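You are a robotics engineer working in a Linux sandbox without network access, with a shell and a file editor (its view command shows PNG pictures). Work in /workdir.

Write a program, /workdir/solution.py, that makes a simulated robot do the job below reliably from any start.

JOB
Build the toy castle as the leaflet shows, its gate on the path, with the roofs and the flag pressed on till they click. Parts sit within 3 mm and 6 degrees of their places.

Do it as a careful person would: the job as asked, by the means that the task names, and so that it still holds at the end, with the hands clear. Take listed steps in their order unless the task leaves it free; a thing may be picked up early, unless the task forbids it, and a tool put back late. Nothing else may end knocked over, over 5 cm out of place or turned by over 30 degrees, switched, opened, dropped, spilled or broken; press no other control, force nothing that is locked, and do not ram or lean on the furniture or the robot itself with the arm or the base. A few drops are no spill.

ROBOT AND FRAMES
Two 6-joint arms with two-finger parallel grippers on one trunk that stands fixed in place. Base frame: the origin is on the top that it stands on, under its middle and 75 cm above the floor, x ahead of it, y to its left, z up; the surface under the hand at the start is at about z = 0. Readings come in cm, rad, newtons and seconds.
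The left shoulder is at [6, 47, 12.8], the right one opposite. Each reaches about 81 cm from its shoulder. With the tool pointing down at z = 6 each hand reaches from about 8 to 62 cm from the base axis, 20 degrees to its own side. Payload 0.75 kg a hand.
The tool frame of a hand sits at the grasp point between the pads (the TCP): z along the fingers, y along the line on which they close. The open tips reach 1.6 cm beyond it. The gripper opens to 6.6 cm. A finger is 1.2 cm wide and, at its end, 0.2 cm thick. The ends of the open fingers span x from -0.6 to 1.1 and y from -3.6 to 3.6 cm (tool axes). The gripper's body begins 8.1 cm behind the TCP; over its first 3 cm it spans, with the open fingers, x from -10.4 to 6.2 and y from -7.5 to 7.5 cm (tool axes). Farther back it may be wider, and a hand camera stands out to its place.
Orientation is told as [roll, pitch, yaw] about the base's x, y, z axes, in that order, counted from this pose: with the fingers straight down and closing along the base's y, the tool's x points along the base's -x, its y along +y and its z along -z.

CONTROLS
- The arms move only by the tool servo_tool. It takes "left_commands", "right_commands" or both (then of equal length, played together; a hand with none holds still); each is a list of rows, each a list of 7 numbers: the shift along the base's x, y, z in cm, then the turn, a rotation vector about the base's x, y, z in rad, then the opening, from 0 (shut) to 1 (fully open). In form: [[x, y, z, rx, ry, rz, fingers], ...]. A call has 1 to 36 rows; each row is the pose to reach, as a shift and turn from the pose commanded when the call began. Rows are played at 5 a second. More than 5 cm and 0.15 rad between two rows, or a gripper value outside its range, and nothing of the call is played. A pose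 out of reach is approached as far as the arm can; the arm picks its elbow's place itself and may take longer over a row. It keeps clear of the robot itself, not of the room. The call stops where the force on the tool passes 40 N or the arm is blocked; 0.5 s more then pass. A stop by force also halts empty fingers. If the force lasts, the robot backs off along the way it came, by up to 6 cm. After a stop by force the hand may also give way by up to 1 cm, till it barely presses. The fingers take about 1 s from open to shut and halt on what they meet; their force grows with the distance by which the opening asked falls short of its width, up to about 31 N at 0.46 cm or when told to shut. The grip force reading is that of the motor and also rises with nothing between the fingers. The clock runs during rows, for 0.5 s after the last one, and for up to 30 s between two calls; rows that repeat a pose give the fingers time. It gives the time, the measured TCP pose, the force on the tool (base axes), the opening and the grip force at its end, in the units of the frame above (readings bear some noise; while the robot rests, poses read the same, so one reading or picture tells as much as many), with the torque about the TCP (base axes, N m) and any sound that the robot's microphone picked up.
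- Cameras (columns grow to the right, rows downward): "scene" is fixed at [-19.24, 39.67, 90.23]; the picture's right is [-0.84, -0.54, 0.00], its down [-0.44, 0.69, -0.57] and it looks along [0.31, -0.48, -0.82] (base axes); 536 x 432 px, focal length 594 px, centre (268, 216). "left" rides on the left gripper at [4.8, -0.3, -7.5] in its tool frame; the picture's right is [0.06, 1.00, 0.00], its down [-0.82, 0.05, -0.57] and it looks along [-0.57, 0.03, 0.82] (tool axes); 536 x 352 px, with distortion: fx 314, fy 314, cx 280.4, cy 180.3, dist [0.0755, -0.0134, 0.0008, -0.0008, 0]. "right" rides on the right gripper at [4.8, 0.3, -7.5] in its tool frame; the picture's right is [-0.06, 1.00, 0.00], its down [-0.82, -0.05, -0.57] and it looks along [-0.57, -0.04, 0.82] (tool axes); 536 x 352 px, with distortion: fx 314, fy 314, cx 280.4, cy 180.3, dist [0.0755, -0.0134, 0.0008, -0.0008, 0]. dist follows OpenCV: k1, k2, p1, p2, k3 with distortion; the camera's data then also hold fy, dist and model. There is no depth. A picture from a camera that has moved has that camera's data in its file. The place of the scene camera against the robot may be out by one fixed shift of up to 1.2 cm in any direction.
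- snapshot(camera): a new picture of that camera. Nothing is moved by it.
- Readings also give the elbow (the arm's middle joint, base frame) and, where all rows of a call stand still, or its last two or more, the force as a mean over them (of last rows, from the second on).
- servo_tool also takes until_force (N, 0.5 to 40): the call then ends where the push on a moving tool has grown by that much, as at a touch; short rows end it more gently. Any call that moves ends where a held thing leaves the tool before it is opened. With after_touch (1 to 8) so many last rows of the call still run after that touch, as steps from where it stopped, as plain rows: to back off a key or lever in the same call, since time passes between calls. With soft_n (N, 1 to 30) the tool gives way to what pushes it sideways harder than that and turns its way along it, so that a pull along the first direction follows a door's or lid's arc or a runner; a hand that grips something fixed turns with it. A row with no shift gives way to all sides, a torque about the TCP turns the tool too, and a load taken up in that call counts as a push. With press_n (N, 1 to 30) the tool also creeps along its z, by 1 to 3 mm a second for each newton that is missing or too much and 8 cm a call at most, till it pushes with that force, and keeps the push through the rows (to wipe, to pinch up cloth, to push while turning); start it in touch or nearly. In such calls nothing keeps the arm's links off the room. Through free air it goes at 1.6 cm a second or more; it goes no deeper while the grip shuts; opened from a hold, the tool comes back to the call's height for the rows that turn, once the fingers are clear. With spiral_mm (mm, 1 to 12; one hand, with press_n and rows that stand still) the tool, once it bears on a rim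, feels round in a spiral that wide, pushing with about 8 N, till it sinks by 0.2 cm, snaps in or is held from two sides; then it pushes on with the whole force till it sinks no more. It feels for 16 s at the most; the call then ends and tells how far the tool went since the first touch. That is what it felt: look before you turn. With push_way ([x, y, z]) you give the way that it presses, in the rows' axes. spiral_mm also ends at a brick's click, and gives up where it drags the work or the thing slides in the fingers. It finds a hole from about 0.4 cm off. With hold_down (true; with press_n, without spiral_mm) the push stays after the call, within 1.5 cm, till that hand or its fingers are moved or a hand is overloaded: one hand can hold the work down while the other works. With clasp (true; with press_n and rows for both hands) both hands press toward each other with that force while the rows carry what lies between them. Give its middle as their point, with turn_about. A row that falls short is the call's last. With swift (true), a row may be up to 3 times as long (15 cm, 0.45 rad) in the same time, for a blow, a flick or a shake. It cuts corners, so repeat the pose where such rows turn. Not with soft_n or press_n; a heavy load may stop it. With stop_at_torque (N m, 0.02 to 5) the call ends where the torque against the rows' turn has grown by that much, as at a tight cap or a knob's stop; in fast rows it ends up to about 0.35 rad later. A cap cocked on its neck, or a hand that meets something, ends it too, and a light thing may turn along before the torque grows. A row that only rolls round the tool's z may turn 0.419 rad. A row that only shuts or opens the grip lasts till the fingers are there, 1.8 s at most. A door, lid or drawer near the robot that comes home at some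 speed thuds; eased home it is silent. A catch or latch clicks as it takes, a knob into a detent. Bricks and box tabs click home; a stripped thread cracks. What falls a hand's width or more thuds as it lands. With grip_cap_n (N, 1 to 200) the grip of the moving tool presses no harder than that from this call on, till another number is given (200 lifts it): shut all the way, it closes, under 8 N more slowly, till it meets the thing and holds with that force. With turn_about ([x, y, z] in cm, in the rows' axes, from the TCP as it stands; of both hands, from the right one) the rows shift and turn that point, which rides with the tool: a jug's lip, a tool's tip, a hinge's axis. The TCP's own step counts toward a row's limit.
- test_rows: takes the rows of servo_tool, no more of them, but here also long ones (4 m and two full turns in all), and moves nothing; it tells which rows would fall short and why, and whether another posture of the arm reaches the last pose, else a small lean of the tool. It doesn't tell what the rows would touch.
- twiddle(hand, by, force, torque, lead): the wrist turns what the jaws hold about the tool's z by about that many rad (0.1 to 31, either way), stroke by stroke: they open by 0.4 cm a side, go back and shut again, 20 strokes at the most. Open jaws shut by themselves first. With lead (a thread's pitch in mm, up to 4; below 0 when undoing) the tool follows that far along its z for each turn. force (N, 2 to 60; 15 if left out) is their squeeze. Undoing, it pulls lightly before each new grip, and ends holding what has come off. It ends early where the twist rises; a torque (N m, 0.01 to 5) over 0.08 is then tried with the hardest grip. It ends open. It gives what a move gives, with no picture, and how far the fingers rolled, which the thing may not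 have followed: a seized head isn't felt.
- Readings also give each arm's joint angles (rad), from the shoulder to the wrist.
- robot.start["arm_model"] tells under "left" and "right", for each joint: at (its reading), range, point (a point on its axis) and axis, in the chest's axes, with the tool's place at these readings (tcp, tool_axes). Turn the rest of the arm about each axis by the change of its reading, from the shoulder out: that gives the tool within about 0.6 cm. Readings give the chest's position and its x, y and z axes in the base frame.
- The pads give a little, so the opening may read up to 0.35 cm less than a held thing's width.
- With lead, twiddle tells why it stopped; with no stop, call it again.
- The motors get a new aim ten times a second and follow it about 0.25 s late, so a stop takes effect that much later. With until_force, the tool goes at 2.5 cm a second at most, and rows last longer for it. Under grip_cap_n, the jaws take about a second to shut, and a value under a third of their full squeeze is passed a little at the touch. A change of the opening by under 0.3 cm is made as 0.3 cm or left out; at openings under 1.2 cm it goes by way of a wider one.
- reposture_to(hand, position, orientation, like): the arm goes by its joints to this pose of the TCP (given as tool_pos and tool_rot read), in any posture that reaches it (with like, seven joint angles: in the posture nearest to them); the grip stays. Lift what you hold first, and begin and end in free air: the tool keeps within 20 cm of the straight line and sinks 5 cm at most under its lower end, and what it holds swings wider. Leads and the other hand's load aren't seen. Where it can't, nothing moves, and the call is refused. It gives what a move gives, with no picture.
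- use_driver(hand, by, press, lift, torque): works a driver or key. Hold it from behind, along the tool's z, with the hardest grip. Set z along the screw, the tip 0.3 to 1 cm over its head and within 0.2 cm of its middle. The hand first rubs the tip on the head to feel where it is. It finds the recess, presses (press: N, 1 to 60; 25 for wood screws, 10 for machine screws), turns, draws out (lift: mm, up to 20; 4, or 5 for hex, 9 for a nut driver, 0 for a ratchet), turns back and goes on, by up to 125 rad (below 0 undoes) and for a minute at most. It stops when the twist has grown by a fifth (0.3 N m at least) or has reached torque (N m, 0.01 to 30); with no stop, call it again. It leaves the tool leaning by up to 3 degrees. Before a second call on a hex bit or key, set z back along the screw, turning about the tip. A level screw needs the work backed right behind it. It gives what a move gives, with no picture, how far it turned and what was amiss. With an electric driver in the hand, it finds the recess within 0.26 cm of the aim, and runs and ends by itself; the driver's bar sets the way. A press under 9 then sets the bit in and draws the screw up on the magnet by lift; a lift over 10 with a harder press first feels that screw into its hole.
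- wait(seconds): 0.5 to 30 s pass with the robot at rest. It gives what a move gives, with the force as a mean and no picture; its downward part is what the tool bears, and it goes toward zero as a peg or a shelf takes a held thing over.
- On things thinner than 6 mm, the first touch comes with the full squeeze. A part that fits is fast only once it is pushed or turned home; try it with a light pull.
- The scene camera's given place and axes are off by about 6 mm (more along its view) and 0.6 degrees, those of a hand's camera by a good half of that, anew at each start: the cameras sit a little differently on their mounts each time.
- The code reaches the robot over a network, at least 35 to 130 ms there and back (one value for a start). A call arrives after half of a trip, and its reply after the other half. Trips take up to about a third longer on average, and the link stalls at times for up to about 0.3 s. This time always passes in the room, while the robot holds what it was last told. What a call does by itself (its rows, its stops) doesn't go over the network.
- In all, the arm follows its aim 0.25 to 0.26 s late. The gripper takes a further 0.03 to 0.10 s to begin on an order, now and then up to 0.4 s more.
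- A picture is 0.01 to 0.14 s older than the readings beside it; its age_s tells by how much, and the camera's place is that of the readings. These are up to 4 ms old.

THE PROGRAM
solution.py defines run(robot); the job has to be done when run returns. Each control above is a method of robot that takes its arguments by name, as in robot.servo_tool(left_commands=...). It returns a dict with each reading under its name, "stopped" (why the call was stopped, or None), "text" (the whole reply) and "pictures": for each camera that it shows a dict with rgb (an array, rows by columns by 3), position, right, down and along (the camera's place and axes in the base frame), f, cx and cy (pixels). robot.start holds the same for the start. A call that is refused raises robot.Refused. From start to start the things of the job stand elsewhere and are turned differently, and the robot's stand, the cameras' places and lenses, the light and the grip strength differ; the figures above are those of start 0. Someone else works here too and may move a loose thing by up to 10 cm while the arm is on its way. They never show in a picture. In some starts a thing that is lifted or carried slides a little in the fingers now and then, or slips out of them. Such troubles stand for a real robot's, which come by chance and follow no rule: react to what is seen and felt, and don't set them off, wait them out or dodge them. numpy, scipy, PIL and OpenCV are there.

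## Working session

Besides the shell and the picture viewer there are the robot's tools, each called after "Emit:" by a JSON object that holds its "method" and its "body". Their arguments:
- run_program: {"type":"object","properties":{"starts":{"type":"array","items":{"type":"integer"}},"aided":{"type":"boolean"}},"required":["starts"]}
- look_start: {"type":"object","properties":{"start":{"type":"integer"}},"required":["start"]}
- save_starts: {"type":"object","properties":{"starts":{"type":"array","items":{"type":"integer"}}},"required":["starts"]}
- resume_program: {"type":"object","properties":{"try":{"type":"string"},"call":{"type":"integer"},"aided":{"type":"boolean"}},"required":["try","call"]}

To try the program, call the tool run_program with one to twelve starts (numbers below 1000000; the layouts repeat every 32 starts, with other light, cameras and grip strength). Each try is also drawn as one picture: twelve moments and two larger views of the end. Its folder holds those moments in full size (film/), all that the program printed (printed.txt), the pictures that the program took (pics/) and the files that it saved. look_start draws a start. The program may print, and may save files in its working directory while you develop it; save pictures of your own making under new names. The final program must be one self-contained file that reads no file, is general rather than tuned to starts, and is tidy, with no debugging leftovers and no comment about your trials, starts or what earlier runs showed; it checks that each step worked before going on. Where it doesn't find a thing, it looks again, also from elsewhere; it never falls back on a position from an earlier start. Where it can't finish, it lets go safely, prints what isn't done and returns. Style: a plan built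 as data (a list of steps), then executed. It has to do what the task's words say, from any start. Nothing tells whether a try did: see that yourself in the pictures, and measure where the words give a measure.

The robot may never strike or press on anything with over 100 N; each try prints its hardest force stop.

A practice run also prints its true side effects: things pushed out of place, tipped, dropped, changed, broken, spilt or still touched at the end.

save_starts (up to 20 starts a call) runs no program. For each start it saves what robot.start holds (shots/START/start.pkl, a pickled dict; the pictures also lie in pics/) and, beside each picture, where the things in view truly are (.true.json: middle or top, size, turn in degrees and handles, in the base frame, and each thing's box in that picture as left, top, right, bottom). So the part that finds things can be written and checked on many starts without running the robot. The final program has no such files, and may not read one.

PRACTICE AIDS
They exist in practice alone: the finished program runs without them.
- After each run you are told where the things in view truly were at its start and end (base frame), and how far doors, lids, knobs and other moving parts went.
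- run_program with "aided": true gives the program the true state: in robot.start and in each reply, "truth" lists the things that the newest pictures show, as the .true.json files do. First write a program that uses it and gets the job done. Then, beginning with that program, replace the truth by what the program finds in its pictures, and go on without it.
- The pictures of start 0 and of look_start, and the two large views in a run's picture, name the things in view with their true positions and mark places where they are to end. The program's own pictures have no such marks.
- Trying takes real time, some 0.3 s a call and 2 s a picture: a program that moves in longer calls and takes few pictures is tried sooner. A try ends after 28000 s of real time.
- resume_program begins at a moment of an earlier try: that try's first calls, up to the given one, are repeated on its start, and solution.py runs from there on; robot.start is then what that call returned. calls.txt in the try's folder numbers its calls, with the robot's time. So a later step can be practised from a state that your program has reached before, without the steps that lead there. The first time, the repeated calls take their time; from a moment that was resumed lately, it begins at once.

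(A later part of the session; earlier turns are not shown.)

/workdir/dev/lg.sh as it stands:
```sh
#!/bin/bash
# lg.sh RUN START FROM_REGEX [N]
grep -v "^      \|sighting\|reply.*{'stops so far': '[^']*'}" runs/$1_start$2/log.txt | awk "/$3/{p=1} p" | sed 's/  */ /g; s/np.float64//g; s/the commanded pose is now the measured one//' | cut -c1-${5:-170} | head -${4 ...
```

Emit:
{"method": "run_program", "body": {"starts": [128,130,132,133,135,136,146,147,149,150]}}

```text
start 128: the program ran to its end; ended at 1086 s after 861 calls; force stops 0; side effects: none; picture: runs/027_start128/film.png
truly, at the start (base frame, cm): castle base middle [26.9, -5.2, 0.7], turned 169.0 degrees; short tower middle [33.3, 12.7, 3.9], turned -153.0 degrees; short tower middle [38.5, 38.5, 3.9], turned 137.0 degrees; tall tower middle [9.3, 2.7, 5.2], turned -165.0 degrees; castle wall middle [28.7, -27.1, 3.6], turned -86.0 degrees; castle wall middle [33.7, -26.8, 3.6], turned -86.0 degrees; gate wall middle [9.9, -22.4, 2.9], turned 79.0 degrees; portcullis middle [38.3, -36.8, 4.6], turned -86.0 degrees; tower roof middle [19.9, 16.3, 2.5], turned 117.0 degrees; tower roof middle [27.4, 27.6, 2.5], turned -93.0 degrees; toy flag middle [26.6, -39.3, 0.9], turned -105.0 degrees; slotted board middle [34.0, -30.6, 1.2], turned -86.0 degrees; leaflet middle [54.9, -13.0, 13.3], turned -86.0 degrees
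truly, at the end (base frame, cm): castle base middle [27.3, -5.5, 0.7], turned 170.0 degrees; short tower middle [34.8, -1.1, 4.4], turned -160.0 degrees; short tower middle [21.9, 1.2, 4.4], turned -40.0 degrees; tall tower middle [26.3, -11.0, 5.7], turned 79.0 degrees; castle wall middle [30.5, -6.1, 4.0], turned -130.0 degrees; castle wall middle [24.2, -5.0, 4.0], turned -70.0 degrees; gate wall middle [28.3, 0.0, 4.2], turned 170.0 degrees; portcullis middle [28.4, 0.0, 5.0], turned 169.0 degrees; tower roof middle [21.9, 1.2, 10.2], turned -100.0 degrees; tower roof middle [34.8, -1.1, 10.2], turned -100.0 degrees; tower roof middle [26.3, -11.0, 12.8], turned -41.0 degrees; toy flag middle [26.6, -9.9, 17.2], turned 79.0 degrees; slotted board middle [33.7, -30.7, 1.2], turned -86.0 degrees

start 130: the program ran to its end; ended at 999 s after 826 calls; force stops 0; side effects: none; picture: runs/027_start130/film.png
truly, at the start (base frame, cm): castle base middle [30.1, -7.9, 0.7], turned -105.0 degrees; short tower middle [47.5, 17.2, 3.9], turned -1.0 degrees; short tower middle [39.6, 26.7, 3.9], turned -3.0 degrees; tall tower middle [54.8, 28.6, 5.2], turned -173.0 degrees; castle wall middle [28.4, -33.2, 3.6], turned -74.0 degrees; castle wall middle [33.2, -31.8, 3.6], turned -74.0 degrees; gate wall middle [15.1, -18.8, 2.9], turned 168.0 degrees; portcullis middle [39.8, -40.7, 4.6], turned -74.0 degrees; tower roof middle [21.2, 9.7, 2.5], turned -164.0 degrees; tower roof middle [29.2, 24.9, 2.5], turned -106.0 degrees; tower roof middle [28.7, 37.1, 2.5], turned 103.0 degrees; toy flag middle [15.7, -28.4, 0.4], turned -127.0 degrees; leaflet middle [56.4, -13.5, 13.3], turned -88.0 degrees; slotted board middle [34.3, -35.5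, 1.2], turned -74.0 degrees
truly, at the end (base frame, cm): castle base middle [30.1, -7.8, 0.7], turned -104.0 degrees; short tower middle [23.1, -12.7, 4.4], turned 46.0 degrees; short tower middle [26.2, -0.1, 4.4], turned -74.0 degrees; tall tower middle [35.6, -9.1, 5.7], turned 166.0 degrees; castle wall middle [30.9, -4.6, 4.0], turned 136.0 degrees; castle wall middle [29.3, -10.9, 4.0], turned 16.0 degrees; gate wall middle [24.6, -6.4, 4.2], turned 76.0 degrees; portcullis middle [24.5, -6.4, 5.0], turned -104.0 degrees; tower roof middle [26.2, -0.1, 10.2], turned -135.0 degrees; tower roof middle [23.1, -12.7, 10.2], turned -14.0 degrees; tower roof middle [35.6, -9.1, 12.8], turned -74.0 degrees; toy flag middle [34.4, -8.8, 17.2], turned 167.0 degrees; slotted board middle [33.9, -35.6, 1.2], turned -73.0 degrees

start 132: the program ran to its end; ended at 940 s after 783 calls; force stops 0; side effects: none; picture: runs/027_start132/film.png
truly, at the start (base frame, cm): castle base middle [24.1, -4.9, 0.7], turned -93.0 degrees; short tower middle [36.6, 19.7, 3.9], turned -10.0 degrees; short tower middle [33.0, 9.4, 3.9], turned -179.0 degrees; tall tower middle [23.7, 16.3, 5.2], turned 114.0 degrees; castle wall middle [23.9, -31.2, 3.6], turned -95.0 degrees; castle wall middle [28.9, -31.7, 3.6], turned -95.0 degrees; gate wall middle [24.4, -19.7, 2.9], turned -27.0 degrees; portcullis middle [31.7, -42.4, 4.6], turned -95.0 degrees; tower roof middle [14.7, 14.5, 2.5], turned -110.0 degrees; tower roof middle [9.0, 22.8, 2.5], turned 89.0 degrees; tower roof middle [21.6, 32.4, 2.5], turned -132.0 degrees; toy flag middle [36.4, -18.4, 0.4], turned 72.0 degrees; leaflet middle [52.5, -14.1, 13.3], turned -89.0 degrees; slotted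 board middle [28.5, -35.6, 1.2], turned -95.0 degrees
truly, at the end (base frame, cm): castle base middle [24.0, -5.3, 0.7], turned -91.0 degrees; short tower middle [18.3, -11.7, 4.4], turned 59.0 degrees; short tower middle [18.6, 1.3, 4.4], turned -62.0 degrees; tall tower middle [29.6, -5.5, 5.7], turned 179.0 degrees; castle wall middle [24.1, -2.1, 4.0], turned 149.0 degrees; castle wall middle [24.0, -8.6, 4.0], turned 29.0 degrees; gate wall middle [18.4, -5.2, 4.2], turned -91.0 degrees; portcullis middle [18.3, -5.2, 5.0], turned 89.0 degrees; tower roof middle [18.6, 1.3, 10.2], turned -123.0 degrees; tower roof middle [18.3, -11.7, 10.2], turned 119.0 degrees; tower roof middle [29.6, -5.5, 12.8], turned 59.0 degrees; toy flag middle [28.4, -5.4, 17.2], turned 179.0 degrees; slotted board middle [28.1, -35.6, 1.2], turned -95.0 degrees; leaflet middle [52.5, -14.1, 13.3], turned -89.0 degrees

start 133: the program ran to its end; ended at 1092 s after 859 calls; force stops 0; side effects: none; picture: runs/027_start133/film.png
truly, at the start (base frame, cm): castle base middle [25.8, -5.4, 0.7], turned 147.0 degrees; short tower middle [30.7, 38.1, 3.9], turned -171.0 degrees; short tower middle [13.8, 35.6, 3.9], turned -177.0 degrees; tall tower middle [34.6, 19.8, 5.2], turned 133.0 degrees; castle wall middle [29.8, -29.9, 3.6], turned -102.0 degrees; castle wall middle [34.7, -30.9, 3.6], turned -102.0 degrees; gate wall middle [10.6, -10.6, 2.9], turned -155.0 degrees; portcullis middle [36.3, -41.9, 4.6], turned -102.0 degrees; tower roof middle [28.2, 30.1, 2.5], turned 54.0 degrees; tower roof middle [42.5, 37.7, 2.5], turned -108.0 degrees; tower roof middle [26.7, 19.8, 2.5], turned 98.0 degrees; toy flag middle [31.5, -18.5, 0.4],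 turned 10.0 degrees; slotted board middle [33.9, -34.7, 1.2], turned -102.0 degrees; leaflet middle [56.9, 1.0, 13.3], turned -76.0 degrees
truly, at the end (base frame, cm): castle base middle [25.4, -5.3, 0.7], turned 147.0 degrees; short tower middle [33.9, -4.0, 4.4], turned 177.0 degrees; short tower middle [23.0, 2.9, 4.4], turned -63.0 degrees; tall tower middle [22.4, -10.1, 5.7], turned 58.0 degrees; castle wall middle [28.1, -7.1, 4.0], turned 28.0 degrees; castle wall middle [22.7, -3.6, 4.0], turned 87.0 degrees; gate wall middle [28.4, -0.5, 4.2], turned 148.0 degrees; portcullis middle [28.4, -0.5, 5.0], turned -32.0 degrees; tower roof middle [33.9, -4.0, 10.2], turned -63.0 degrees; tower roof middle [23.0, 2.9, 10.2], turned 117.0 degrees; tower roof middle [22.4, -10.1, 12.8], turned 119.0 degrees; toy flag middle [23.0, -9.1, 17.2], turned 58.0 degrees; slotted board middle [33.5, -34.8, 1.2], turned -102.0 degrees

start 135: the program ran to its end; ended at 1119 s after 881 calls; force stops 0; side effects: none; picture: runs/027_start135/film.png
truly, at the start (base frame, cm): castle base middle [26.8, 1.8, 0.7], turned 103.0 degrees; short tower middle [47.5, 30.3, 3.9], turned 22.0 degrees; short tower middle [40.1, 42.9, 3.9], turned -75.0 degrees; tall tower middle [17.0, 37.6, 5.2], turned -121.0 degrees; castle wall middle [25.3, -19.5, 3.6], turned -90.0 degrees; castle wall middle [30.3, -19.5, 3.6], turned -90.0 degrees; gate wall middle [18.1, -31.2, 2.9], turned -100.0 degrees; portcullis middle [34.2, -29.9, 4.6], turned -90.0 degrees; tower roof middle [37.4, 24.9, 2.5], turned -73.0 degrees; tower roof middle [18.1, 18.9, 2.5], turned -65.0 degrees; tower roof middle [33.8, 34.3, 2.5], turned 71.0 degrees; toy flag middle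 [48.0, -33.6, 0.4], turned -80.0 degrees; slotted board middle [30.3, -23.4, 1.2], turned -90.0 degrees; leaflet middle [54.1, -3.6, 13.3], turned -96.0 degrees
truly, at the end (base frame, cm): castle base middle [26.9, 2.0, 0.7], turned 103.0 degrees; short tower middle [30.9, 9.6, 4.4], turned -108.0 degrees; short tower middle [33.8, -3.2, 4.4], turned 132.0 degrees; tall tower middle [21.4, 0.8, 5.7], turned 14.0 degrees; castle wall middle [27.6, -1.2, 4.0], turned -18.0 degrees; castle wall middle [26.1, 5.2, 4.0], turned -138.0 degrees; gate wall middle [32.4, 3.2, 4.2], turned 103.0 degrees; portcullis middle [32.5, 3.2, 5.0], turned -77.0 degrees; tower roof middle [30.9, 9.6, 10.2], turned -169.0 degrees; tower roof middle [33.8, -3.2, 10.2], turned 12.0 degrees; tower roof middle [21.4, 0.8, 12.8], turned -166.0 degrees; toy flag middle [22.5, 1.0, 17.2], turned 12.0 degrees; slotted board middle [29.8, -23.5, 1.2], turned -90.0 degrees

start 136: the program ran to its end; ended at 955 s after 793 calls; force stops 0; side effects: none; picture: runs/027_start136/film.png
truly, at the start (base frame, cm): castle base middle [22.4, 3.7, 0.7], turned 149.0 degrees; short tower middle [27.6, 31.9, 3.9], turned 94.0 degrees; short tower middle [39.9, 33.1, 3.9], turned 55.0 degrees; tall tower middle [34.4, 24.4, 5.2], turned -69.0 degrees; castle wall middle [23.6, -17.1, 3.6], turned -91.0 degrees; castle wall middle [28.6, -17.2, 3.6], turned -91.0 degrees; gate wall middle [39.1, -35.6, 0.8], turned 75.0 degrees; portcullis middle [32.3, -27.7, 4.6], turned -91.0 degrees; tower roof middle [19.8, 25.0, 2.5], turned -19.0 degrees; tower roof middle [32.7, 43.5, 2.5], turned 176.0 degrees; tower roof middle [5.6, 28.8, 2.5], turned 174.0 degrees; toy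 flag middle [50.9, -41.7, 0.4], turned -102.0 degrees; slotted board middle [28.5, -21.1, 1.2], turned -91.0 degrees; leaflet middle [58.3, 2.7, 13.3], turned -80.0 degrees
truly, at the end (base frame, cm): castle base middle [22.6, 3.6, 0.7], turned 149.0 degrees; short tower middle [31.0, 5.1, 4.4], turned 179.0 degrees; short tower middle [19.9, 11.8, 4.4], turned -61.0 degrees; tall tower middle [19.7, -1.3, 5.7], turned 59.0 degrees; castle wall middle [25.4, 1.9, 4.0], turned 29.0 degrees; castle wall middle [19.8, 5.3, 4.0], turned -91.0 degrees; gate wall middle [25.5, 8.4, 4.2], turned -31.0 degrees; portcullis middle [25.5, 8.4, 5.0], turned 149.0 degrees; tower roof middle [31.0, 5.1, 10.2], turned 180.0 degrees; tower roof middle [19.9, 11.8, 10.2], turned 120.0 degrees; tower roof middle [19.7, -1.3, 12.8], turned -121.0 degrees; toy flag middle [20.4, -0.3, 17.2], turned 57.0 degrees; slotted board middle [28.5, -21.2, 1.2], turned -92.0 degrees

start 146: the program ran to its end; ended at 1028 s after 887 calls; force stops 0; side effects: none; picture: runs/027_start146/film.png
truly, at the start (base frame, cm): castle base middle [29.1, -2.5, 0.7], turned -50.0 degrees; short tower middle [29.4, 18.4, 3.9], turned -158.0 degrees; short tower middle [35.3, 31.0, 3.9], turned -148.0 degrees; tall tower middle [52.2, 39.4, 5.2], turned -12.0 degrees; castle wall middle [25.8, -32.9, 3.6], turned -86.0 degrees; castle wall middle [30.8, -32.6, 3.6], turned -86.0 degrees; gate wall middle [7.6, -27.9, 2.9], turned -29.0 degrees; portcullis middle [35.3, -42.7, 4.6], turned -86.0 degrees; tower roof middle [6.4, 14.4, 2.5], turned 22.0 degrees; tower roof middle [46.6, 17.3, 2.5], turned 154.0 degrees; tower roof middle [13.3, 24.9, 2.5], turned -19.0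 degrees; toy flag middle [24.0, -20.2, 0.4], turned 46.0 degrees; leaflet middle [57.5, -18.0, 13.3], turned -83.0 degrees; slotted board middle [31.0, -36.5, 1.2], turned -86.0 degrees
truly, at the end (base frame, cm): castle base middle [29.0, -2.3, 0.7], turned -49.0 degrees; short tower middle [20.5, -1.0, 4.4], turned -21.0 degrees; short tower middle [29.0, -10.9, 4.4], turned 101.0 degrees; tall tower middle [33.2, 1.4, 5.7], turned -140.0 degrees; castle wall middle [26.8, 0.2, 4.0], turned -169.0 degrees; castle wall middle [31.0, -4.8, 4.0], turned 71.0 degrees; gate wall middle [24.6, -6.0, 4.2], turned -49.0 degrees; portcullis middle [24.7, -6.0, 5.0], turned 131.0 degrees; tower roof middle [20.5, -1.0, 10.2], turned 39.0 degrees; tower roof middle [29.0, -10.9, 10.2], turned 161.0 degrees; tower roof middle [33.2, 1.4, 12.8], turned 40.0 degrees; toy flag middle [32.3, 0.6, 17.2], turned -139.0 degrees; slotted board middle [30.7, -36.6, 1.2], turned -85.0 degrees

start 147: the program ran to its end; ended at 1104 s after 928 calls; force stops 0; side effects: none; picture: runs/027_start147/film.png
truly, at the start (base frame, cm): castle base middle [31.5, -4.8, 0.7], turned -71.0 degrees; short tower middle [10.4, 14.2, 3.9], turned 172.0 degrees; short tower middle [9.9, 29.2, 3.9], turned -90.0 degrees; tall tower middle [32.0, 28.8, 5.2], turned 130.0 degrees; castle wall middle [16.0, -30.3, 3.6], turned -67.0 degrees; castle wall middle [20.6, -28.4, 3.6], turned -67.0 degrees; gate wall middle [36.0, -35.6, 0.9], turned -94.0 degrees; portcullis middle [28.2, -36.5, 4.6], turned -67.0 degrees; tower roof middle [26.9, 15.1, 2.5], turned -117.0 degrees; tower roof middle [41.5, 31.8, 2.5], turned 100.0 degrees; tower roof middle [39.9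, 17.6, 2.5], turned -51.0 degrees; toy flag middle [26.1, -39.7, 1.3], turned 88.0 degrees; leaflet middle [59.8, -9.5, 13.3], turned -86.0 degrees; slotted board middle [22.1, -32.0, 1.2], turned -67.0 degrees
truly, at the end (base frame, cm): castle base middle [31.7, -4.8, 0.7], turned -71.0 degrees; short tower middle [24.2, -0.5, 4.4], turned -41.0 degrees; short tower middle [28.5, -12.8, 4.4], turned 79.0 degrees; tall tower middle [37.0, -2.9, 5.7], turned -161.0 degrees; castle wall middle [30.6, -1.7, 4.0], turned 170.0 degrees; castle wall middle [32.8, -7.8, 4.0], turned -130.0 degrees; gate wall middle [26.4, -6.7, 4.2], turned 109.0 degrees; portcullis middle [26.4, -6.7, 5.0], turned 109.0 degrees; tower roof middle [24.2, -0.5, 10.2], turned -101.0 degrees; tower roof middle [28.5, -12.8, 10.2], turned -41.0 degrees; tower roof middle [37.0, -2.9, 12.8], turned -161.0 degrees; toy flag middle [35.9, -3.3, 17.2], turned -159.0 degrees; slotted board middle [21.9, -32.1, 1.2], turned -68.0 degrees

start 149: the program ran to its end; ended at 931 s after 813 calls; force stops 0; side effects: none; picture: runs/027_start149/film.png
truly, at the start (base frame, cm): castle base middle [23.5, -2.1, 0.7], turned 130.0 degrees; short tower middle [16.2, 22.8, 3.9], turned -5.0 degrees; short tower middle [45.1, 35.1, 3.9], turned -60.0 degrees; tall tower middle [28.4, 18.1, 5.2], turned -14.0 degrees; castle wall middle [22.8, -25.6, 3.6], turned -102.0 degrees; castle wall middle [27.7, -26.6, 3.6], turned -102.0 degrees; gate wall middle [53.0, -26.8, 2.9], turned 154.0 degrees; tower roof middle [37.2, 21.3, 2.5], turned -164.0 degrees; tower roof middle [31.5, 31.2, 2.5], turned 73.0 degrees; toy flag middle [41.3, -16.3, 0.4], turned 117.0 degrees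; leaflet middle [59.3, 3.9, 13.3], turned -97.0 degrees; slotted board middle [26.9, -30.4, 1.2], turned -102.0 degrees
truly, at the end (base frame, cm): castle base middle [23.5, -2.0, 0.7], turned 129.0 degrees; short tower middle [32.0, -3.5, 4.4], turned 159.0 degrees; short tower middle [23.8, 6.5, 4.4], turned -80.0 degrees; tall tower middle [19.2, -5.6, 5.7], turned 39.0 degrees; castle wall middle [25.6, -4.5, 4.0], turned 9.0 degrees; castle wall middle [21.6, 0.5, 4.0], turned -111.0 degrees; gate wall middle [27.9, 1.5, 4.2], turned -51.0 degrees; portcullis middle [27.9, 1.6, 5.0], turned 128.0 degrees; tower roof middle [32.0, -3.5, 10.2], turned 160.0 degrees; tower roof middle [23.8, 6.5, 10.2], turned 100.0 degrees; tower roof middle [19.2, -5.6, 12.8], turned 99.0 degrees; toy flag middle [20.1, -4.9, 17.2], turned 40.0 degrees; slotted board middle [26.7, -30.5, 1.2], turned -102.0 degrees

start 150: the program ran to its end; ended at 973 s after 726 calls; force stops 0; side effects: none; picture: runs/027_start150/film.png
truly, at the start (base frame, cm): castle base middle [20.8, -1.8, 0.7], turned -100.0 degrees; short tower middle [39.6, 25.6, 3.9], turned 54.0 degrees; short tower middle [50.0, 28.4, 3.9], turned 134.0 degrees; tall tower middle [31.0, 24.2, 5.2], turned -14.0 degrees; castle wall middle [21.7, -29.1, 3.6], turned -84.0 degrees; castle wall middle [26.7, -28.6, 3.6], turned -84.0 degrees; gate wall middle [8.1, -33.2, 2.9], turned 137.0 degrees; portcullis middle [31.6, -38.6, 4.6], turned -84.0 degrees; tower roof middle [26.6, 31.5, 2.5], turned -1.0 degrees; tower roof middle [7.9, 14.7, 2.5], turned 103.0 degrees; tower roof middle [16.9, 20.8, 2.5], turned -45.0 degrees; toy flag middle [24.6, -17.2, 0.4], turned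 -47.0 degrees; leaflet middle [51.1, -8.7, 13.3], turned -92.0 degrees; slotted board middle [27.1, -32.5, 1.2], turned -84.0 degrees
truly, at the end (base frame, cm): castle base middle [21.0, -2.1, 0.7], turned -100.0 degrees; short tower middle [16.6, 5.3, 4.4], turned -70.0 degrees; short tower middle [14.4, -7.5, 4.4], turned 51.0 degrees; tall tower middle [26.6, -3.0, 5.7], turned 169.0 degrees; castle wall middle [20.4, -5.2, 4.0], turned -159.0 degrees; gate wall middle [8.1, -33.2, 2.9], turned 137.0 degrees; portcullis middle [31.4, -38.7, 4.6], turned -84.0 degrees; tower roof middle [26.6, 31.5, 2.5], turned -1.0 degrees; tower roof middle [7.9, 14.7, 2.5], turned 103.0 degrees; tower roof middle [16.9, 20.8, 2.5], turned -45.0 degrees; slotted board middle [26.8, -32.6, 1.2], turned -84.0 degrees; leaflet middle [51.1, -8.7, 13.3], turned -92.0 degrees
```

```bash
cd /workdir; ls runs/027_start150 | grep -v "^im\|pkl" ; for d in runs/027_*; do echo "== $d"; grep -n "Setback\|blocked\|Looking\|CRASH\|Not done\|castle is\|clearing\|put down\|turned other" $d/log.txt | cut -c1-150 | head -24; done
```

```text
calls.txt
film
film.png
log.txt
pics
printed.txt
solution.py
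== runs/027_start128
122:  put down [ 38.5  -12.5    0.    -0.    -0.    44.69]
132:Setback: the tall tower has to be gripped anew, squarely
282:   blocked at 6.85
669:The castle is built.
== runs/027_start130
214:   blocked at 8.45
367:   blocked at 6.18
641:The castle is built.
== runs/027_start132
609:The castle is built.
== runs/027_start133
119:Setback: the short tower is not where it was
234:   blocked at 6.4
675:The castle is built.
== runs/027_start135
44:Setback: the left arm was stopped: left hand out of reach, approached as far as the arm can
70:Setback: the fingers do not get round the tall tower
323:   blocked at 7.04
682:The castle is built.
== runs/027_start136
558:Setback: the fingers do not get round the flag
601:The castle is built.
== runs/027_start146
214:   blocked at 6.67
243:   blocked at 7.81
347:   blocked at 6.9
698:The castle is built.
== runs/027_start147
126:  put down [ 18.5    7.5    0.    -0.     0.   -43.74]
136:Setback: the short tower has to be gripped anew, squarely
442:   blocked at 5.03
569:   blocked at 0.51
731:The castle is built.
== runs/027_start149
220:   blocked at 6.88
639:The castle is built.
== runs/027_start150
277:   blocked at 8.47
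297:   blocked at 8.73
322:   blocked at 9.18
357:   blocked at 6.73
379:   blocked at 8.24
399:   blocked at 8.48
421:   blocked at 8.13
444:   blocked at 8.29
487:Setback: the right arm was stopped: right hand out of reach, approached as far as the arm can
494:Setback: the right arm was stopped: right hand out of reach, approached as far as the arm can
503:Setback: the right arm was stopped: right hand out of reach, approached as far as the arm can
512:Setback: the right arm was stopped: right hand out of reach, approached as far as the arm can
521:Setback: the right arm was stopped: right hand out of reach, approached as far as the arm can
529:Setback: the right arm was stopped: right hand out of reach, approached as far as the arm can
535:Setback: the right arm was stopped: right hand out of reach, approached as far as the arm can
544:Setback: the right arm was stopped: right hand out of reach, approached as far as the arm can
553:Setback: the right arm was stopped: right hand out of reach, approached as far as the arm can
555:Setback: the right arm cannot make way
557:Setback: the right arm cannot make way
558:Not done: gate, portcullis, left roof, right roof, red roof, flag
```

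```bash
cd /workdir; dev/lg.sh 027 150 "=====.*wall" 130 190; cat runs/027_start150/printed.txt | tail -5 | cut -c1-200
```

```text
===== left wall pick right 1.1 [ -0.25 0. 4.5 180. 0. 0. ]
 [18] t371 spot 0.88 0.77 [-0.01 0.01 -0.1 -0.08 0.27 -0.21]
 [19] t374 spot 0.89 0.73 [ 0.01 -0.08 -0. -0.39 -0.31 -0.14]
 gripped 0.48 0.6 [ 0. -0.01 -0.02 0.36 0.07 -0.33] 32.7
 put 1.1 0.0
 [20] t399 watch [0.89 0.84 0.9 ] [-0.24 0.15 -0.03 1.14 0.66 0.28]
 [22] t413 watch [0.8 0.86 0.89] [-0.04 0.39 -0.01 1.89 0.27 0.26]
 [24] t432 watch [0.83 0.83 0.87] [ 0.04 0.03 0.05 0.1 -0.42 -0.49]
 sunk 0.05 False
 [26] t450 seated left wall 0.91 0.07 [ 0.01 -0.05 -0.04 -0.1 0.48 0.06]
SAVED 4 t 449.6 cpu 40 things 14
===== right wall pick right 1.0 [ -0.25 0. 4.5 180. 0. 0. ]
 [28] t461 spot 0.88 0.74 [-0.04 -0.08 0.06 -0.02 0.15 0.37]
 [29] t464 spot 0.86 0.78 [ 0.01 -0.06 0.01 0.07 -0.17 0. ]
 gripped 0.48 0.6 [-0. -0.04 -0.05 -0.1 0.06 -0.37] 32.7
 put 1.0 0.0
 [30] t487 watch [0.88 0.88 0.89] [ 0.06 -0.51 -0.02 -1.8 -0.73 -0.43]
 [32] t507 watch [0.85 0.87 0.89] [ 1.29 -0.03 0.12 0.39 -5.89 -1.42]
 blocked at 8.47
 [34] t511 watch [0.87 0.87 0.89] [-0.03 -0.03 -0. -0.48 0.02 0.12]
 [36] t528 watch [0.92 0.86 0.89] [ 1.27 0.13 0.17 0.63 -6. -0.04]
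 blocked at 8.73
 [38] t535 watch [0.9 0.89 0.92] [ 0.05 0.53 0.02 1.81 -0.22 0.13]
 put 4.2 1.2
 [40] t540 watch [0.91 0.88 0.89] [-0.06 -0.45 -0. -1.39 0.25 0.42]
 blocked at 9.18
 [42] t563 watch [0.88 0.88 0.9 ] [ 0.87 0.06 0.05 0.1 -3.57 0.09]
 [44] t576 watch [0.89 0.87 0.91] [ 0.1 -0.14 0.05 -0.42 -0.08 -0.78]
 [46] t592 watch [0.75 0.85 0.9 ] [-0.8 -0.18 -0.03 -0.11 4.76 0.65]
 blocked at 6.73
 [48] t602 watch [0.88 0.88 0.89] [-0.08 0.1 0.02 -0.05 0.31 0.06]
 [50] t620 watch [0.82 0.87 0.89] [ 1.25 0.12 0.08 0.59 -7.24 -0.54]
 blocked at 8.24
 [52] t624 watch [0.86 0.89 0.9 ] [ 0.45 0.2 0.06 0.76 -0.99 0.22]
 [54] t640 watch [0.84 0.86 0.87] [ 1.35 -0.15 0.17 -0.88 -7.28 0.08]
 blocked at 8.48
 [56] t645 watch [0.9 0.84 0.81] [ 0.16 0.42 0.04 1.72 -0.06 -0.11]
 put 8.1 4.0
 [58] t650 watch [0.86 0.88 0.88] [ 0.1 -0.06 0.06 -0.32 -0.31 0.43]
 [60] t666 watch [0.84 0.85 0.87] [ 1.42 -0. 0.12 0.01 -7.07 -0.24]
 blocked at 8.13
 [62] t670 watch [0.86 0.87 0.87] [ 0.06 0.03 0. -0.06 -0.08 0.32]
 put 10.0 4.0
 [64] t675 watch [0.75 0.72 0.67] [-0.04 0.05 0.08 0.15 0.25 -0.2 ]
 [66] t693 watch [0.88 0.85 0.84] [ 0.94 0.01 -0.04 0.13 -4.43 0.04]
 blocked at 8.29
 [68] t697 watch [0.75 0.73 0.67] [-0.09 -0.03 0.06 -0.18 0.29 -0.26]
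 [70] t711 watch [0.68 0.73 0.7 ] [ 0.07 0.04 -0.03 0.25 -0.16 0.06]
 [72] t722 watch [0.7 0.74 0.7 ] [ 0.11 -0.04 -0.01 -0.22 -0.26 0.39]
 sunk 0.36 False
 [74] t734 seated right wall 0.92 0.07 [-0.05 0.03 0.01 -0.62 0.05 0.13]
SAVED 5 t 733.6 cpu 66 things 14
===== gate pick right 10.4 [ -4.45 -0.38 4.46 -46.74 128.73 19.43]
 [76] t748 spot 0.88 0.84 [-0.52 -0.06 -0.32 0.34 -0. 0.78]
 reply right 750.0 {'right hand out of reach, approached as far as the arm can': "row 4 (row 4: the arm would meet the robot's body; short by 2.0 cm and 0.0 rad)"}
 reply right 752.1 {'right hand out of reach, approached as far as the arm can': "row 1 (row 1: the arm would meet the robot's body; short by 0.8 cm and 0.0 rad)"}
Setback: the right arm was stopped: right hand out of reach, approached as far as the arm can
 stand base 0.87 [-0.06 0.43 0.01 -0.02 -0.01 0.38]
 stand board 0.9 [ 0.19 -0.14 -0.03 0. -0.04 0.4 ]
 note [ 5. -32.] 0.89 lead inf gate [ 7.25 -33.2 -0.02 0.28 0.37 136.79] views 2
SAVED 6 t 768.4 cpu 69 things 14
===== gate pick right 11.0 [ -4.75 -0.41 4.24 -18.13 118.17 21.67]
 reply right 774.2 {'right hand out of reach, approached as far as the arm can': "row 13 (row 13: the arm would meet the robot's body; short by 1.4 cm and 0.122 rad)"}
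Setback: the right arm was stopped: right hand out of reach, approached as far as the arm can
 stand base 0.88 [ 0.08 -0.03 -0. -0.01 0.01 0.16]
 stand board 0.68 [-0.09 0.07 -0.05 0.08 -0.1 0.31]
 note [ 4. -32.] 0.76 lead inf gate [ 7.33 -33.31 -0.01 0.15 0.29 136.68] views 3
SAVED 7 t 799.2 cpu 73 things 14
===== gate pick right 11.0 [ -2.13 -0.36 5.42 -41.6 114.44 24.05]
 [77] t804 spot 0.92 0.85 [-0.03 0.18 -0.12 0.82 -0.07 0.28]
 reply right 805.7 {'right hand out of reach, approached as far as the arm can': "row 2 (row 2: the arm would meet the robot's body; short by 0.6 cm and 0.0 rad)"}
 reply right 807.7 {'right hand out of reach, approached as far as the arm can': "row 1 (row 1: the arm would meet the robot's body; short by 0.5 cm and 0.017 rad)"}
Setback: the right arm was stopped: right hand out of reach, approached as far as the arm can
 stand base 0.86 [ 0.18 0.17 0.09 0.3 -0.11 -0.31]
 stand board 0.85 [ 0.13 0. 0. 0.03 -0.06 -0.69]
 note [ 6. -31.] 0.83 lead inf gate [ 6.73 -32.66 0.14 -0.43 -1.34 136.33] views 2
SAVED 8 t 828.0 cpu 75 things 14
===== gate pick right 11.2 [ -4.74 -0.62 4.09 -144.01 -52.53 -60.82]
 [78] t833 spot 0.86 0.85 [-0.89 0.04 -0.25 1.47 0.22 0.46]
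 reply right 834.5 {'right hand out of reach, approached as far as the arm can': "row 3 (row 3: the arm would meet the robot's body; short by 1.0 cm and 0.0 rad)"}
 reply right 836.6 {'right hand out of reach, approached as far as the arm can': "row 1 (row 1: the arm would meet the robot's body; short by 0.8 cm and 0.0 rad)"}
Setback: the right arm was stopped: right hand out of reach, approached as far as the arm can
 stand base 0.6 [-0.06 -0.08 -0.07 -0. 0.01 0.18]
 stand board 0.7 [-0.03 -0.04 0.01 0. -0.04 0.29]
 note [ 4. -32.] 0.82 lead inf gate [ 6.6 -33.03 -0.01 0.64 2.31 136.8 ] views 2
SAVED 9 t 854.7 cpu 78 things 14
===== gate pick right 11.9 [ -4.44 -0.38 4.47 -46.95 129.52 19.26]
 [79] t861 spot 0.87 0.82 [-0.75 -0.17 -0.17 -0.79 -0.3 -0.01]
 reply right 862.3 {'right hand out of reach, approached as far as the arm can': "row 4 (row 4: the arm would meet the robot's body; short by 2.0 cm and 0.0 rad)"}
 reply right 864.4 {'right hand out of reach, approached as far as the arm can': "row 1 (row 1: the arm would meet the robot's body; short by 0.8 cm and 0.0 rad)"}
Setback: the right arm was stopped: right hand out of reach, approached as far as the arm can
 stand board 0.9 [ 0.05 -0.07 0.12 -0.02 -0.08 -0.04]
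 note [ 6. -32.] 0.91 lead inf gate [ 7.33 -33.23 -0.01 -0.1 -0.24 136.6 ] views 2
SAVED 10 t 877.1 cpu 80 things 14
===== gate pick right 12.6 [ -2.14 -0.37 5.42 -41.57 114.13 24. ]
 [80] t886 spot 0.91 0.83 [-0.1 0.24 -0.12 1.21 -0.1 0.38]
 reply right 887.2 {'right hand out of reach, approached as far as the arm can': "row 2 (row 2: the arm would meet the robot's body; short by 1.0 cm and 0.017 rad)"}
 reply right 889.3 {'right hand out of reach, approached as far as the arm can': "row 1 (row 1: the arm would meet the robot's body; short by 1.1 cm and 0.035 rad)"}
Setback: the right arm was stopped: right hand out of reach, approached as far as the arm can
 stand board 0.68 [-0.07 0.02 0.06 -0.01 0.06 0.01]
 note [ 4. -32.] 0.89 lead inf gate [ 6.87 -33.07 0.12 0.41 0.83 136.72] views 2
SAVED 11 t 910.3 cpu 82 things 14
===== gate pick right 12.6 [ -4.74 -0.41 4.24 -18.15 118.31 21.66]
 reply right 918.0 {'right hand out of reach, approached as far as the arm can': "row 25 (row 25: the arm would meet the robot's body; short by 2.5 cm and 0.07 rad)"}
Setback: the right arm was stopped: right hand out of reach, approached as far as the arm can
 stand base 0.82 [-0.07 -0.07 -0. -0. -0.01 -0.5 ]
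 stand board 0.88 [ 0.02 -0.06 -0.01 -0.06 0. -0. ]
 note [ 6. -32.] 0.89 lead inf gate [ 7.22 -33.3 -0.02 0.13 0.63 136.67] views 2
SAVED 12 t 931.3 cpu 85 things 14
===== gate pick right 13.4 [ -4.46 -0.38 4.46 -46.77 128.59 19.29]
 [81] t940 spot 0.92 0.84 [-0.13 0.07 -0.2 0.21 -0.05 0.23]
 reply right 941.5 {'right hand out of reach, approached as far as the arm can': "row 2 (row 2: the arm would meet the robot's body; short by 0.4 cm and 0.0 rad)"}
 reply right 943.6 {'right hand out of reach, approached as far as the arm can': "row 1 (row 1: the arm would meet the robot's body; short by 1.1 cm and 0.017 rad)"}
Setback: the right arm was stopped: right hand out of reach, approached as far as the arm can
 stand base 0.74 [-0.07 0. -0. -0.02 -0. 0.23]
 stand board 0.85 [-0.11 0.04 0.07 -0.03 0.03 -0.08]
 note [ 7. -33.] 0.90 lead inf gate [ 7.34 -33.23 -0.07 -0.14 -0.68 136.76] views 2
SAVED 13 t 956.7 cpu 87 things 14
===== gate pick right 14.7 [ -4.64 -0.53 4.26 -41.5 113.91 24.05]
 [82] t965 spot 0.85 0.83 [-0.18 0.15 -0.12 0.93 0.46 0.42]
 reply right 966.7 {'right hand out of reach, approached as far as the arm can': "row 2 (row 2: the arm would meet the robot's body; short by 1.4 cm and 0.035 rad)"}
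 reply right 968.8 {'right hand out of reach, approached as far as the arm can': "row 1 (row 1: the arm would meet the robot's body; short by 1.1 cm and 0.035 rad)"}
Setback: the right arm was stopped: right hand out of reach, approached as far as the arm can
 reply right 972.2 {'right hand out of reach, approached as far as the arm can': "row 1 (row 1: the arm would meet the robot's body; short by 2.2 cm and 0.07 rad)"}
Setback: the right arm cannot make way
 reply right 973.0 {'right hand out of reach, approached as far as the arm can': "row 1 (row 1: the arm would meet the robot's body; short by 0.8 cm and 0.122 rad)"}
Setback: the right arm cannot make way
Not done: gate, portcullis, left roof, right roof, red roof, flag
```

View /workdir/runs/027_start150/film.png

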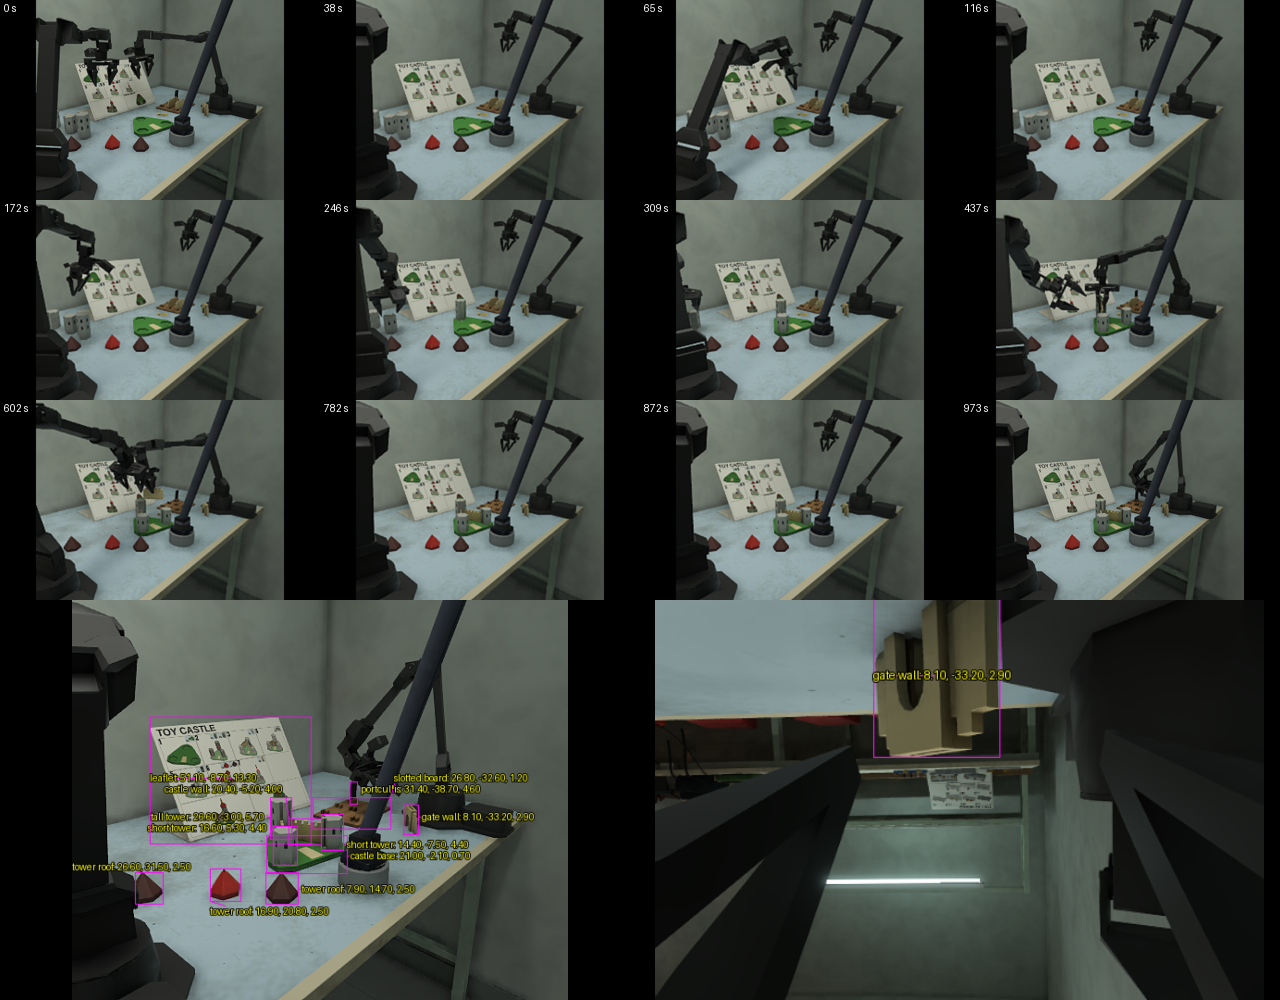

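```bash
cd /workdir; cat src/35_body.py src/30_chain.py; cat dev/ld.py; cat dev/lib.py; grep -h "out of reach" runs/02[4-7]*/log.txt | grep reply | sed 's/.*row [0-9]* (//' | sed 's/row [0-9]*: //; s/; short.*//' | sort | uniq -c
```

```text
# ---------------------------------------------------------------- the robot's body

PAD = np.array([0.25, 0.0, 0.0])


def finger_shape(sign):
    """A finger with its inner face at y = 0, from sections of (z, half width, inner y, outer y)."""
    cuts = [box(PAD[0] - half, PAD[0] + half, sign * inner, sign * outer, z, z) for z, half, inner, outer in (
        (1.63, 0.52, 0.05, 0.27), (-2.4, 1.55, 0.35, 1.8), (-4.3, 2.5, 0.5, 2.5), (-5.6, 2.75, 0.55, 2.6),
        (-7.0, 2.0, 0.5, 2.5))]
    return Solid([np.vstack(pair) for pair in zip(cuts, cuts[1:])])


FINGERS = {sign: finger_shape(sign) for sign in (-1, 1)}
HAND = Solid([box(-2.3, 2.7, -7.5, 7.5, -9.8, -7.0), box(-4.3, 2.7, -2.4, 2.4, -16.0, -9.0),
              box(-10.4, -4.0, -2.6, 2.6, -14.0, -8.1), box(3.7, 6.2, -1.4, 1.4, -8.8, -6.3),
              prism(ring(3.8, 0, 8)[:, :2], -23.0, -13.0)])
FOREARM = Solid([prism(ring(3.8, 0, 8)[:, :2], -33.0, 2.0)])
UPPER_ARM = Solid([prism(ring(5.5, 0, 8)[:, :2], -32.0, 3.0)])
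TURRET = Solid([prism(ring(radius, 0, 12)[:, :2], -12.8, top) for radius, top in ((6.5, 3.0), (7.6, -4.8), (11.0, -11.6))])
FINGER_CLOUDS = [(sign, Cloud(Solid([piece]).skin(spacing), extra)) for sign in (-1, 1)
                 for piece, spacing, extra in zip(FINGERS[sign].pieces, (0.45, 0.9, 1.2, 1.2), (0, 0.2, 0.3, 0.4))]
HAND_CLOUDS = [Cloud(Solid([piece]).skin(1.8), 0.8) for piece in HAND.pieces]
FOREARM_CLOUD = Cloud(FOREARM.skin(4.0), 1.5)


def gripper(width):
    """The solids of a hand with their poses in the tool's frame."""
    return [(FINGERS[sign], pose((0, sign * width / 2, 0))) for sign in (-1, 1)] + [(HAND, np.eye(4))]


def hand_clouds(tools, widths):
    fingers = {sign: shifted(tools, tools[:, :3, 1] * np.reshape(widths, (-1, 1)) * sign / 2) for sign in (-1, 1)}
    return [(cloud, fingers[sign]) for sign, cloud in FINGER_CLOUDS] + [(cloud, tools) for cloud in HAND_CLOUDS]


def clearance(movers, obstacles, enough):
    """For each of the poses that the moving clouds take, how far they are from the obstacles, up to enough."""
    middles = np.array([poses[:, :3, :3] @ cloud.middle + poses[:, :3, 3] for cloud, poses in movers])
    reach = np.array([[cloud.radius + cloud.extra + enough] for cloud, _ in movers])
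    least = np.full(middles.shape[1], float(enough))
    for solid, T in obstacles:
        back = inv(T)
        near = solid.distance(apply(back, middles.reshape(-1, 3))).reshape(middles.shape[:2]) < reach
        for k in np.flatnonzero(near.any(axis=1)):
            cloud, poses = movers[k]
            which = near[k] & (least > -0.3)
            if which.any():
                there = back @ poses[which]
                points = cloud.points @ np.swapaxes(there[:, :3, :3], 1, 2) + there[:, None, :3, 3]
                apart = solid.distance(points.reshape(-1, 3)).reshape(len(there), -1).min(axis=1)
                least[which] = np.minimum(least[which], apart - cloud.extra)
    return least


# ---------------------------------------------------------------- an arm's joints

def spin(axis, angle, reach=0.0):
    """Poses that turn about y or z by these angles and then go so far along the new z."""
    T = np.zeros(np.shape(angle) + (4, 4))
    T[..., range(4), range(4)] = 1
    i, j = {"y": (2, 0), "z": (0, 1)}[axis]
    T[..., i, i] = T[..., j, j] = np.cos(angle)
    T[..., j, i], T[..., i, j] = np.sin(angle), -np.sin(angle)
    T[..., :3, 3] = reach * T[..., :3, 2]
    return T


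class Chain:
    """Waist, shoulder, elbow, forearm roll, wrist pitch and wrist roll, as the motors read them."""

    def __init__(self, start, side):
        model = start["arm_model"][side]
        points = np.array(model["point"])
        upper, fore = points[3] - points[1], points[5] - points[3]
        self.root = squared(frame(start["chest position"], *start["chest axes"])) @ pose(points[1])
        self.upper, self.fore = np.linalg.norm(upper), np.linalg.norm(fore)
        self.hand = np.linalg.norm(model["tcp"] - points[5])
        self.bend = np.arctan2(upper[:2] @ unit(fore[:2]), upper[2]) - model["at"][1]
        self.inward = 1 if side == "right" else -1
        self.signs = np.array([self.inward, 1, 1, self.inward, 1, self.inward])

    def links(self, q):
        """The frames at the shoulder, the elbow, the wrist (before and after its pitch) and the tool."""
        shoulder = self.root @ spin("z", q[..., 0])
        elbow = shoulder @ spin("y", q[..., 1] + self.bend, self.upper)
        wrist = elbow @ spin("y", q[..., 2] - self.bend, self.fore) @ spin("z", q[..., 3])
        hand = wrist @ spin("y", q[..., 4])
        return shoulder, elbow, wrist, hand, hand @ spin("z", q[..., 5], self.hand)

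    def tool(self, q):
        return self.links(q)[-1]

    def joints(self, T):
        """The joint angles for these poses of the tool; not a number where it is out of reach."""
        T = inv(self.root) @ T
        x, y, z = np.moveaxis(T[..., :3, 3] - self.hand * T[..., :3, 2], -1, 0)
        cos = (x * x + y * y + z * z - self.upper ** 2 - self.fore ** 2) / (2 * self.upper * self.fore)
        elbow = np.arccos(np.where(np.abs(cos) < 1, cos, np.nan))
        lift = np.arctan2(np.hypot(x, y), z) - np.arctan2(self.fore * np.sin(elbow), self.upper + self.fore * cos)
        waist = np.arctan2(y, x)
        R = np.swapaxes(spin("z", waist) @ spin("y", lift + elbow), -1, -2) @ T
        return np.stack([waist, lift - self.bend, elbow + self.bend, np.arctan2(R[..., 1, 2], R[..., 0, 2]),
                         np.arccos(np.clip(R[..., 2, 2], -1, 1)), np.arctan2(R[..., 2, 1], -R[..., 2, 0])], axis=-1)

    def jacobian(self, q):
        """How the tool moves, in its own axes, with each joint."""
        shoulder, elbow, wrist, hand, tool = inv(self.tool(q)) @ np.array(self.links(q))
        axes = np.array([shoulder[:3, 2], shoulder[:3, 1], elbow[:3, 1], wrist[:3, 2], wrist[:3, 1], tool[:3, 2]])
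        points = np.array([shoulder, shoulder, elbow, wrist, wrist, tool])[:, :3, 3]
        return np.hstack([cross(points, axes), axes]).T

    def room(self, q):
        """How far the joint that is nearest to a limit still has to go; below 0 beyond it."""
        own = q * self.signs
        out = self.upper * np.sin(q[..., 1] + self.bend) + self.fore * np.sin(q[..., 1] + q[..., 2])
        room = np.minimum((own - JOINTS_LOW).min(axis=-1), (JOINTS_HIGH - own).min(axis=-1))
        bracket = 10.4 * -np.cos(q[..., 5]) + 2.6 * np.abs(np.sin(q[..., 5]))
        bracket = 6.0 * np.sin(q[..., 4]) + np.maximum(bracket, 0) * np.minimum(np.cos(q[..., 4]), 0) - 4.2
        bracket = np.where(q[..., 4] > PI / 2, bracket / 10, 1.0)
        return np.nan_to_num(np.min([room, (out - WRIST_NEAREST) / 25, bracket], axis=0), nan=-1.0)


JOINTS_LOW = np.array([-1.3, -1.7, 0.55, -2.6, 0.25, -3.0])
JOINTS_HIGH = np.array([1.32, 1.17, 2.9, 2.6, 2.13, 3.0])
WRIST_NEAREST = 14.5
exec(open('/workdir/dev/lib.py').read()); exec(open('/workdir/dev/exbase.py').read())
import re
def last(run,st,n=None):
    fs=sorted(glob.glob(f'/workdir/runs/{run}_start{st}/s[0-9]*.pkl'),key=lambda f:int(re.findall(r's(\d+)\.pkl',f)[0]))
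    return load(None,fs[-1] if n is None else fs[n])
def pic_list(run,st): return sorted((os.path.basename(f)[:-4] for f in glob.glob(f'/workdir/runs/{run}_start{st}/pics/*.png') if 'scene' not in f),key=lambda s:int(s.split('_')[0]))
def view_of(run,st,name,room,width=6.6):
    p=f'/workdir/runs/{run}_start{st}/pics/{name}'; pic=json.load(open(p+'.json')); pic=pic.get('camera',pic) if isinstance(pic.get('camera'),dict) else pic
    pic['rgb']=cv2.imread(p+'.png')[:,:,::-1].copy(); arm=[a for a in room.arms if a.side in name][0]
    arm.stand(arm.chain.joints(camera_pose(pic)@inv(arm.mount))); arm.width=width
    return View(pic,arm,[])
# dev loader: all of src + helpers
import glob,pickle,sys,time,json,os,copy
for f in sorted(glob.glob('/workdir/src/*.py')): exec(compile(open(f).read(),f,'exec'))
exec(compile(open('/workdir/dev/util.py').read(),'util.py','exec'))
exec(open('/workdir/dev/plot.py').read())
     22 the arm would meet the robot's body
```

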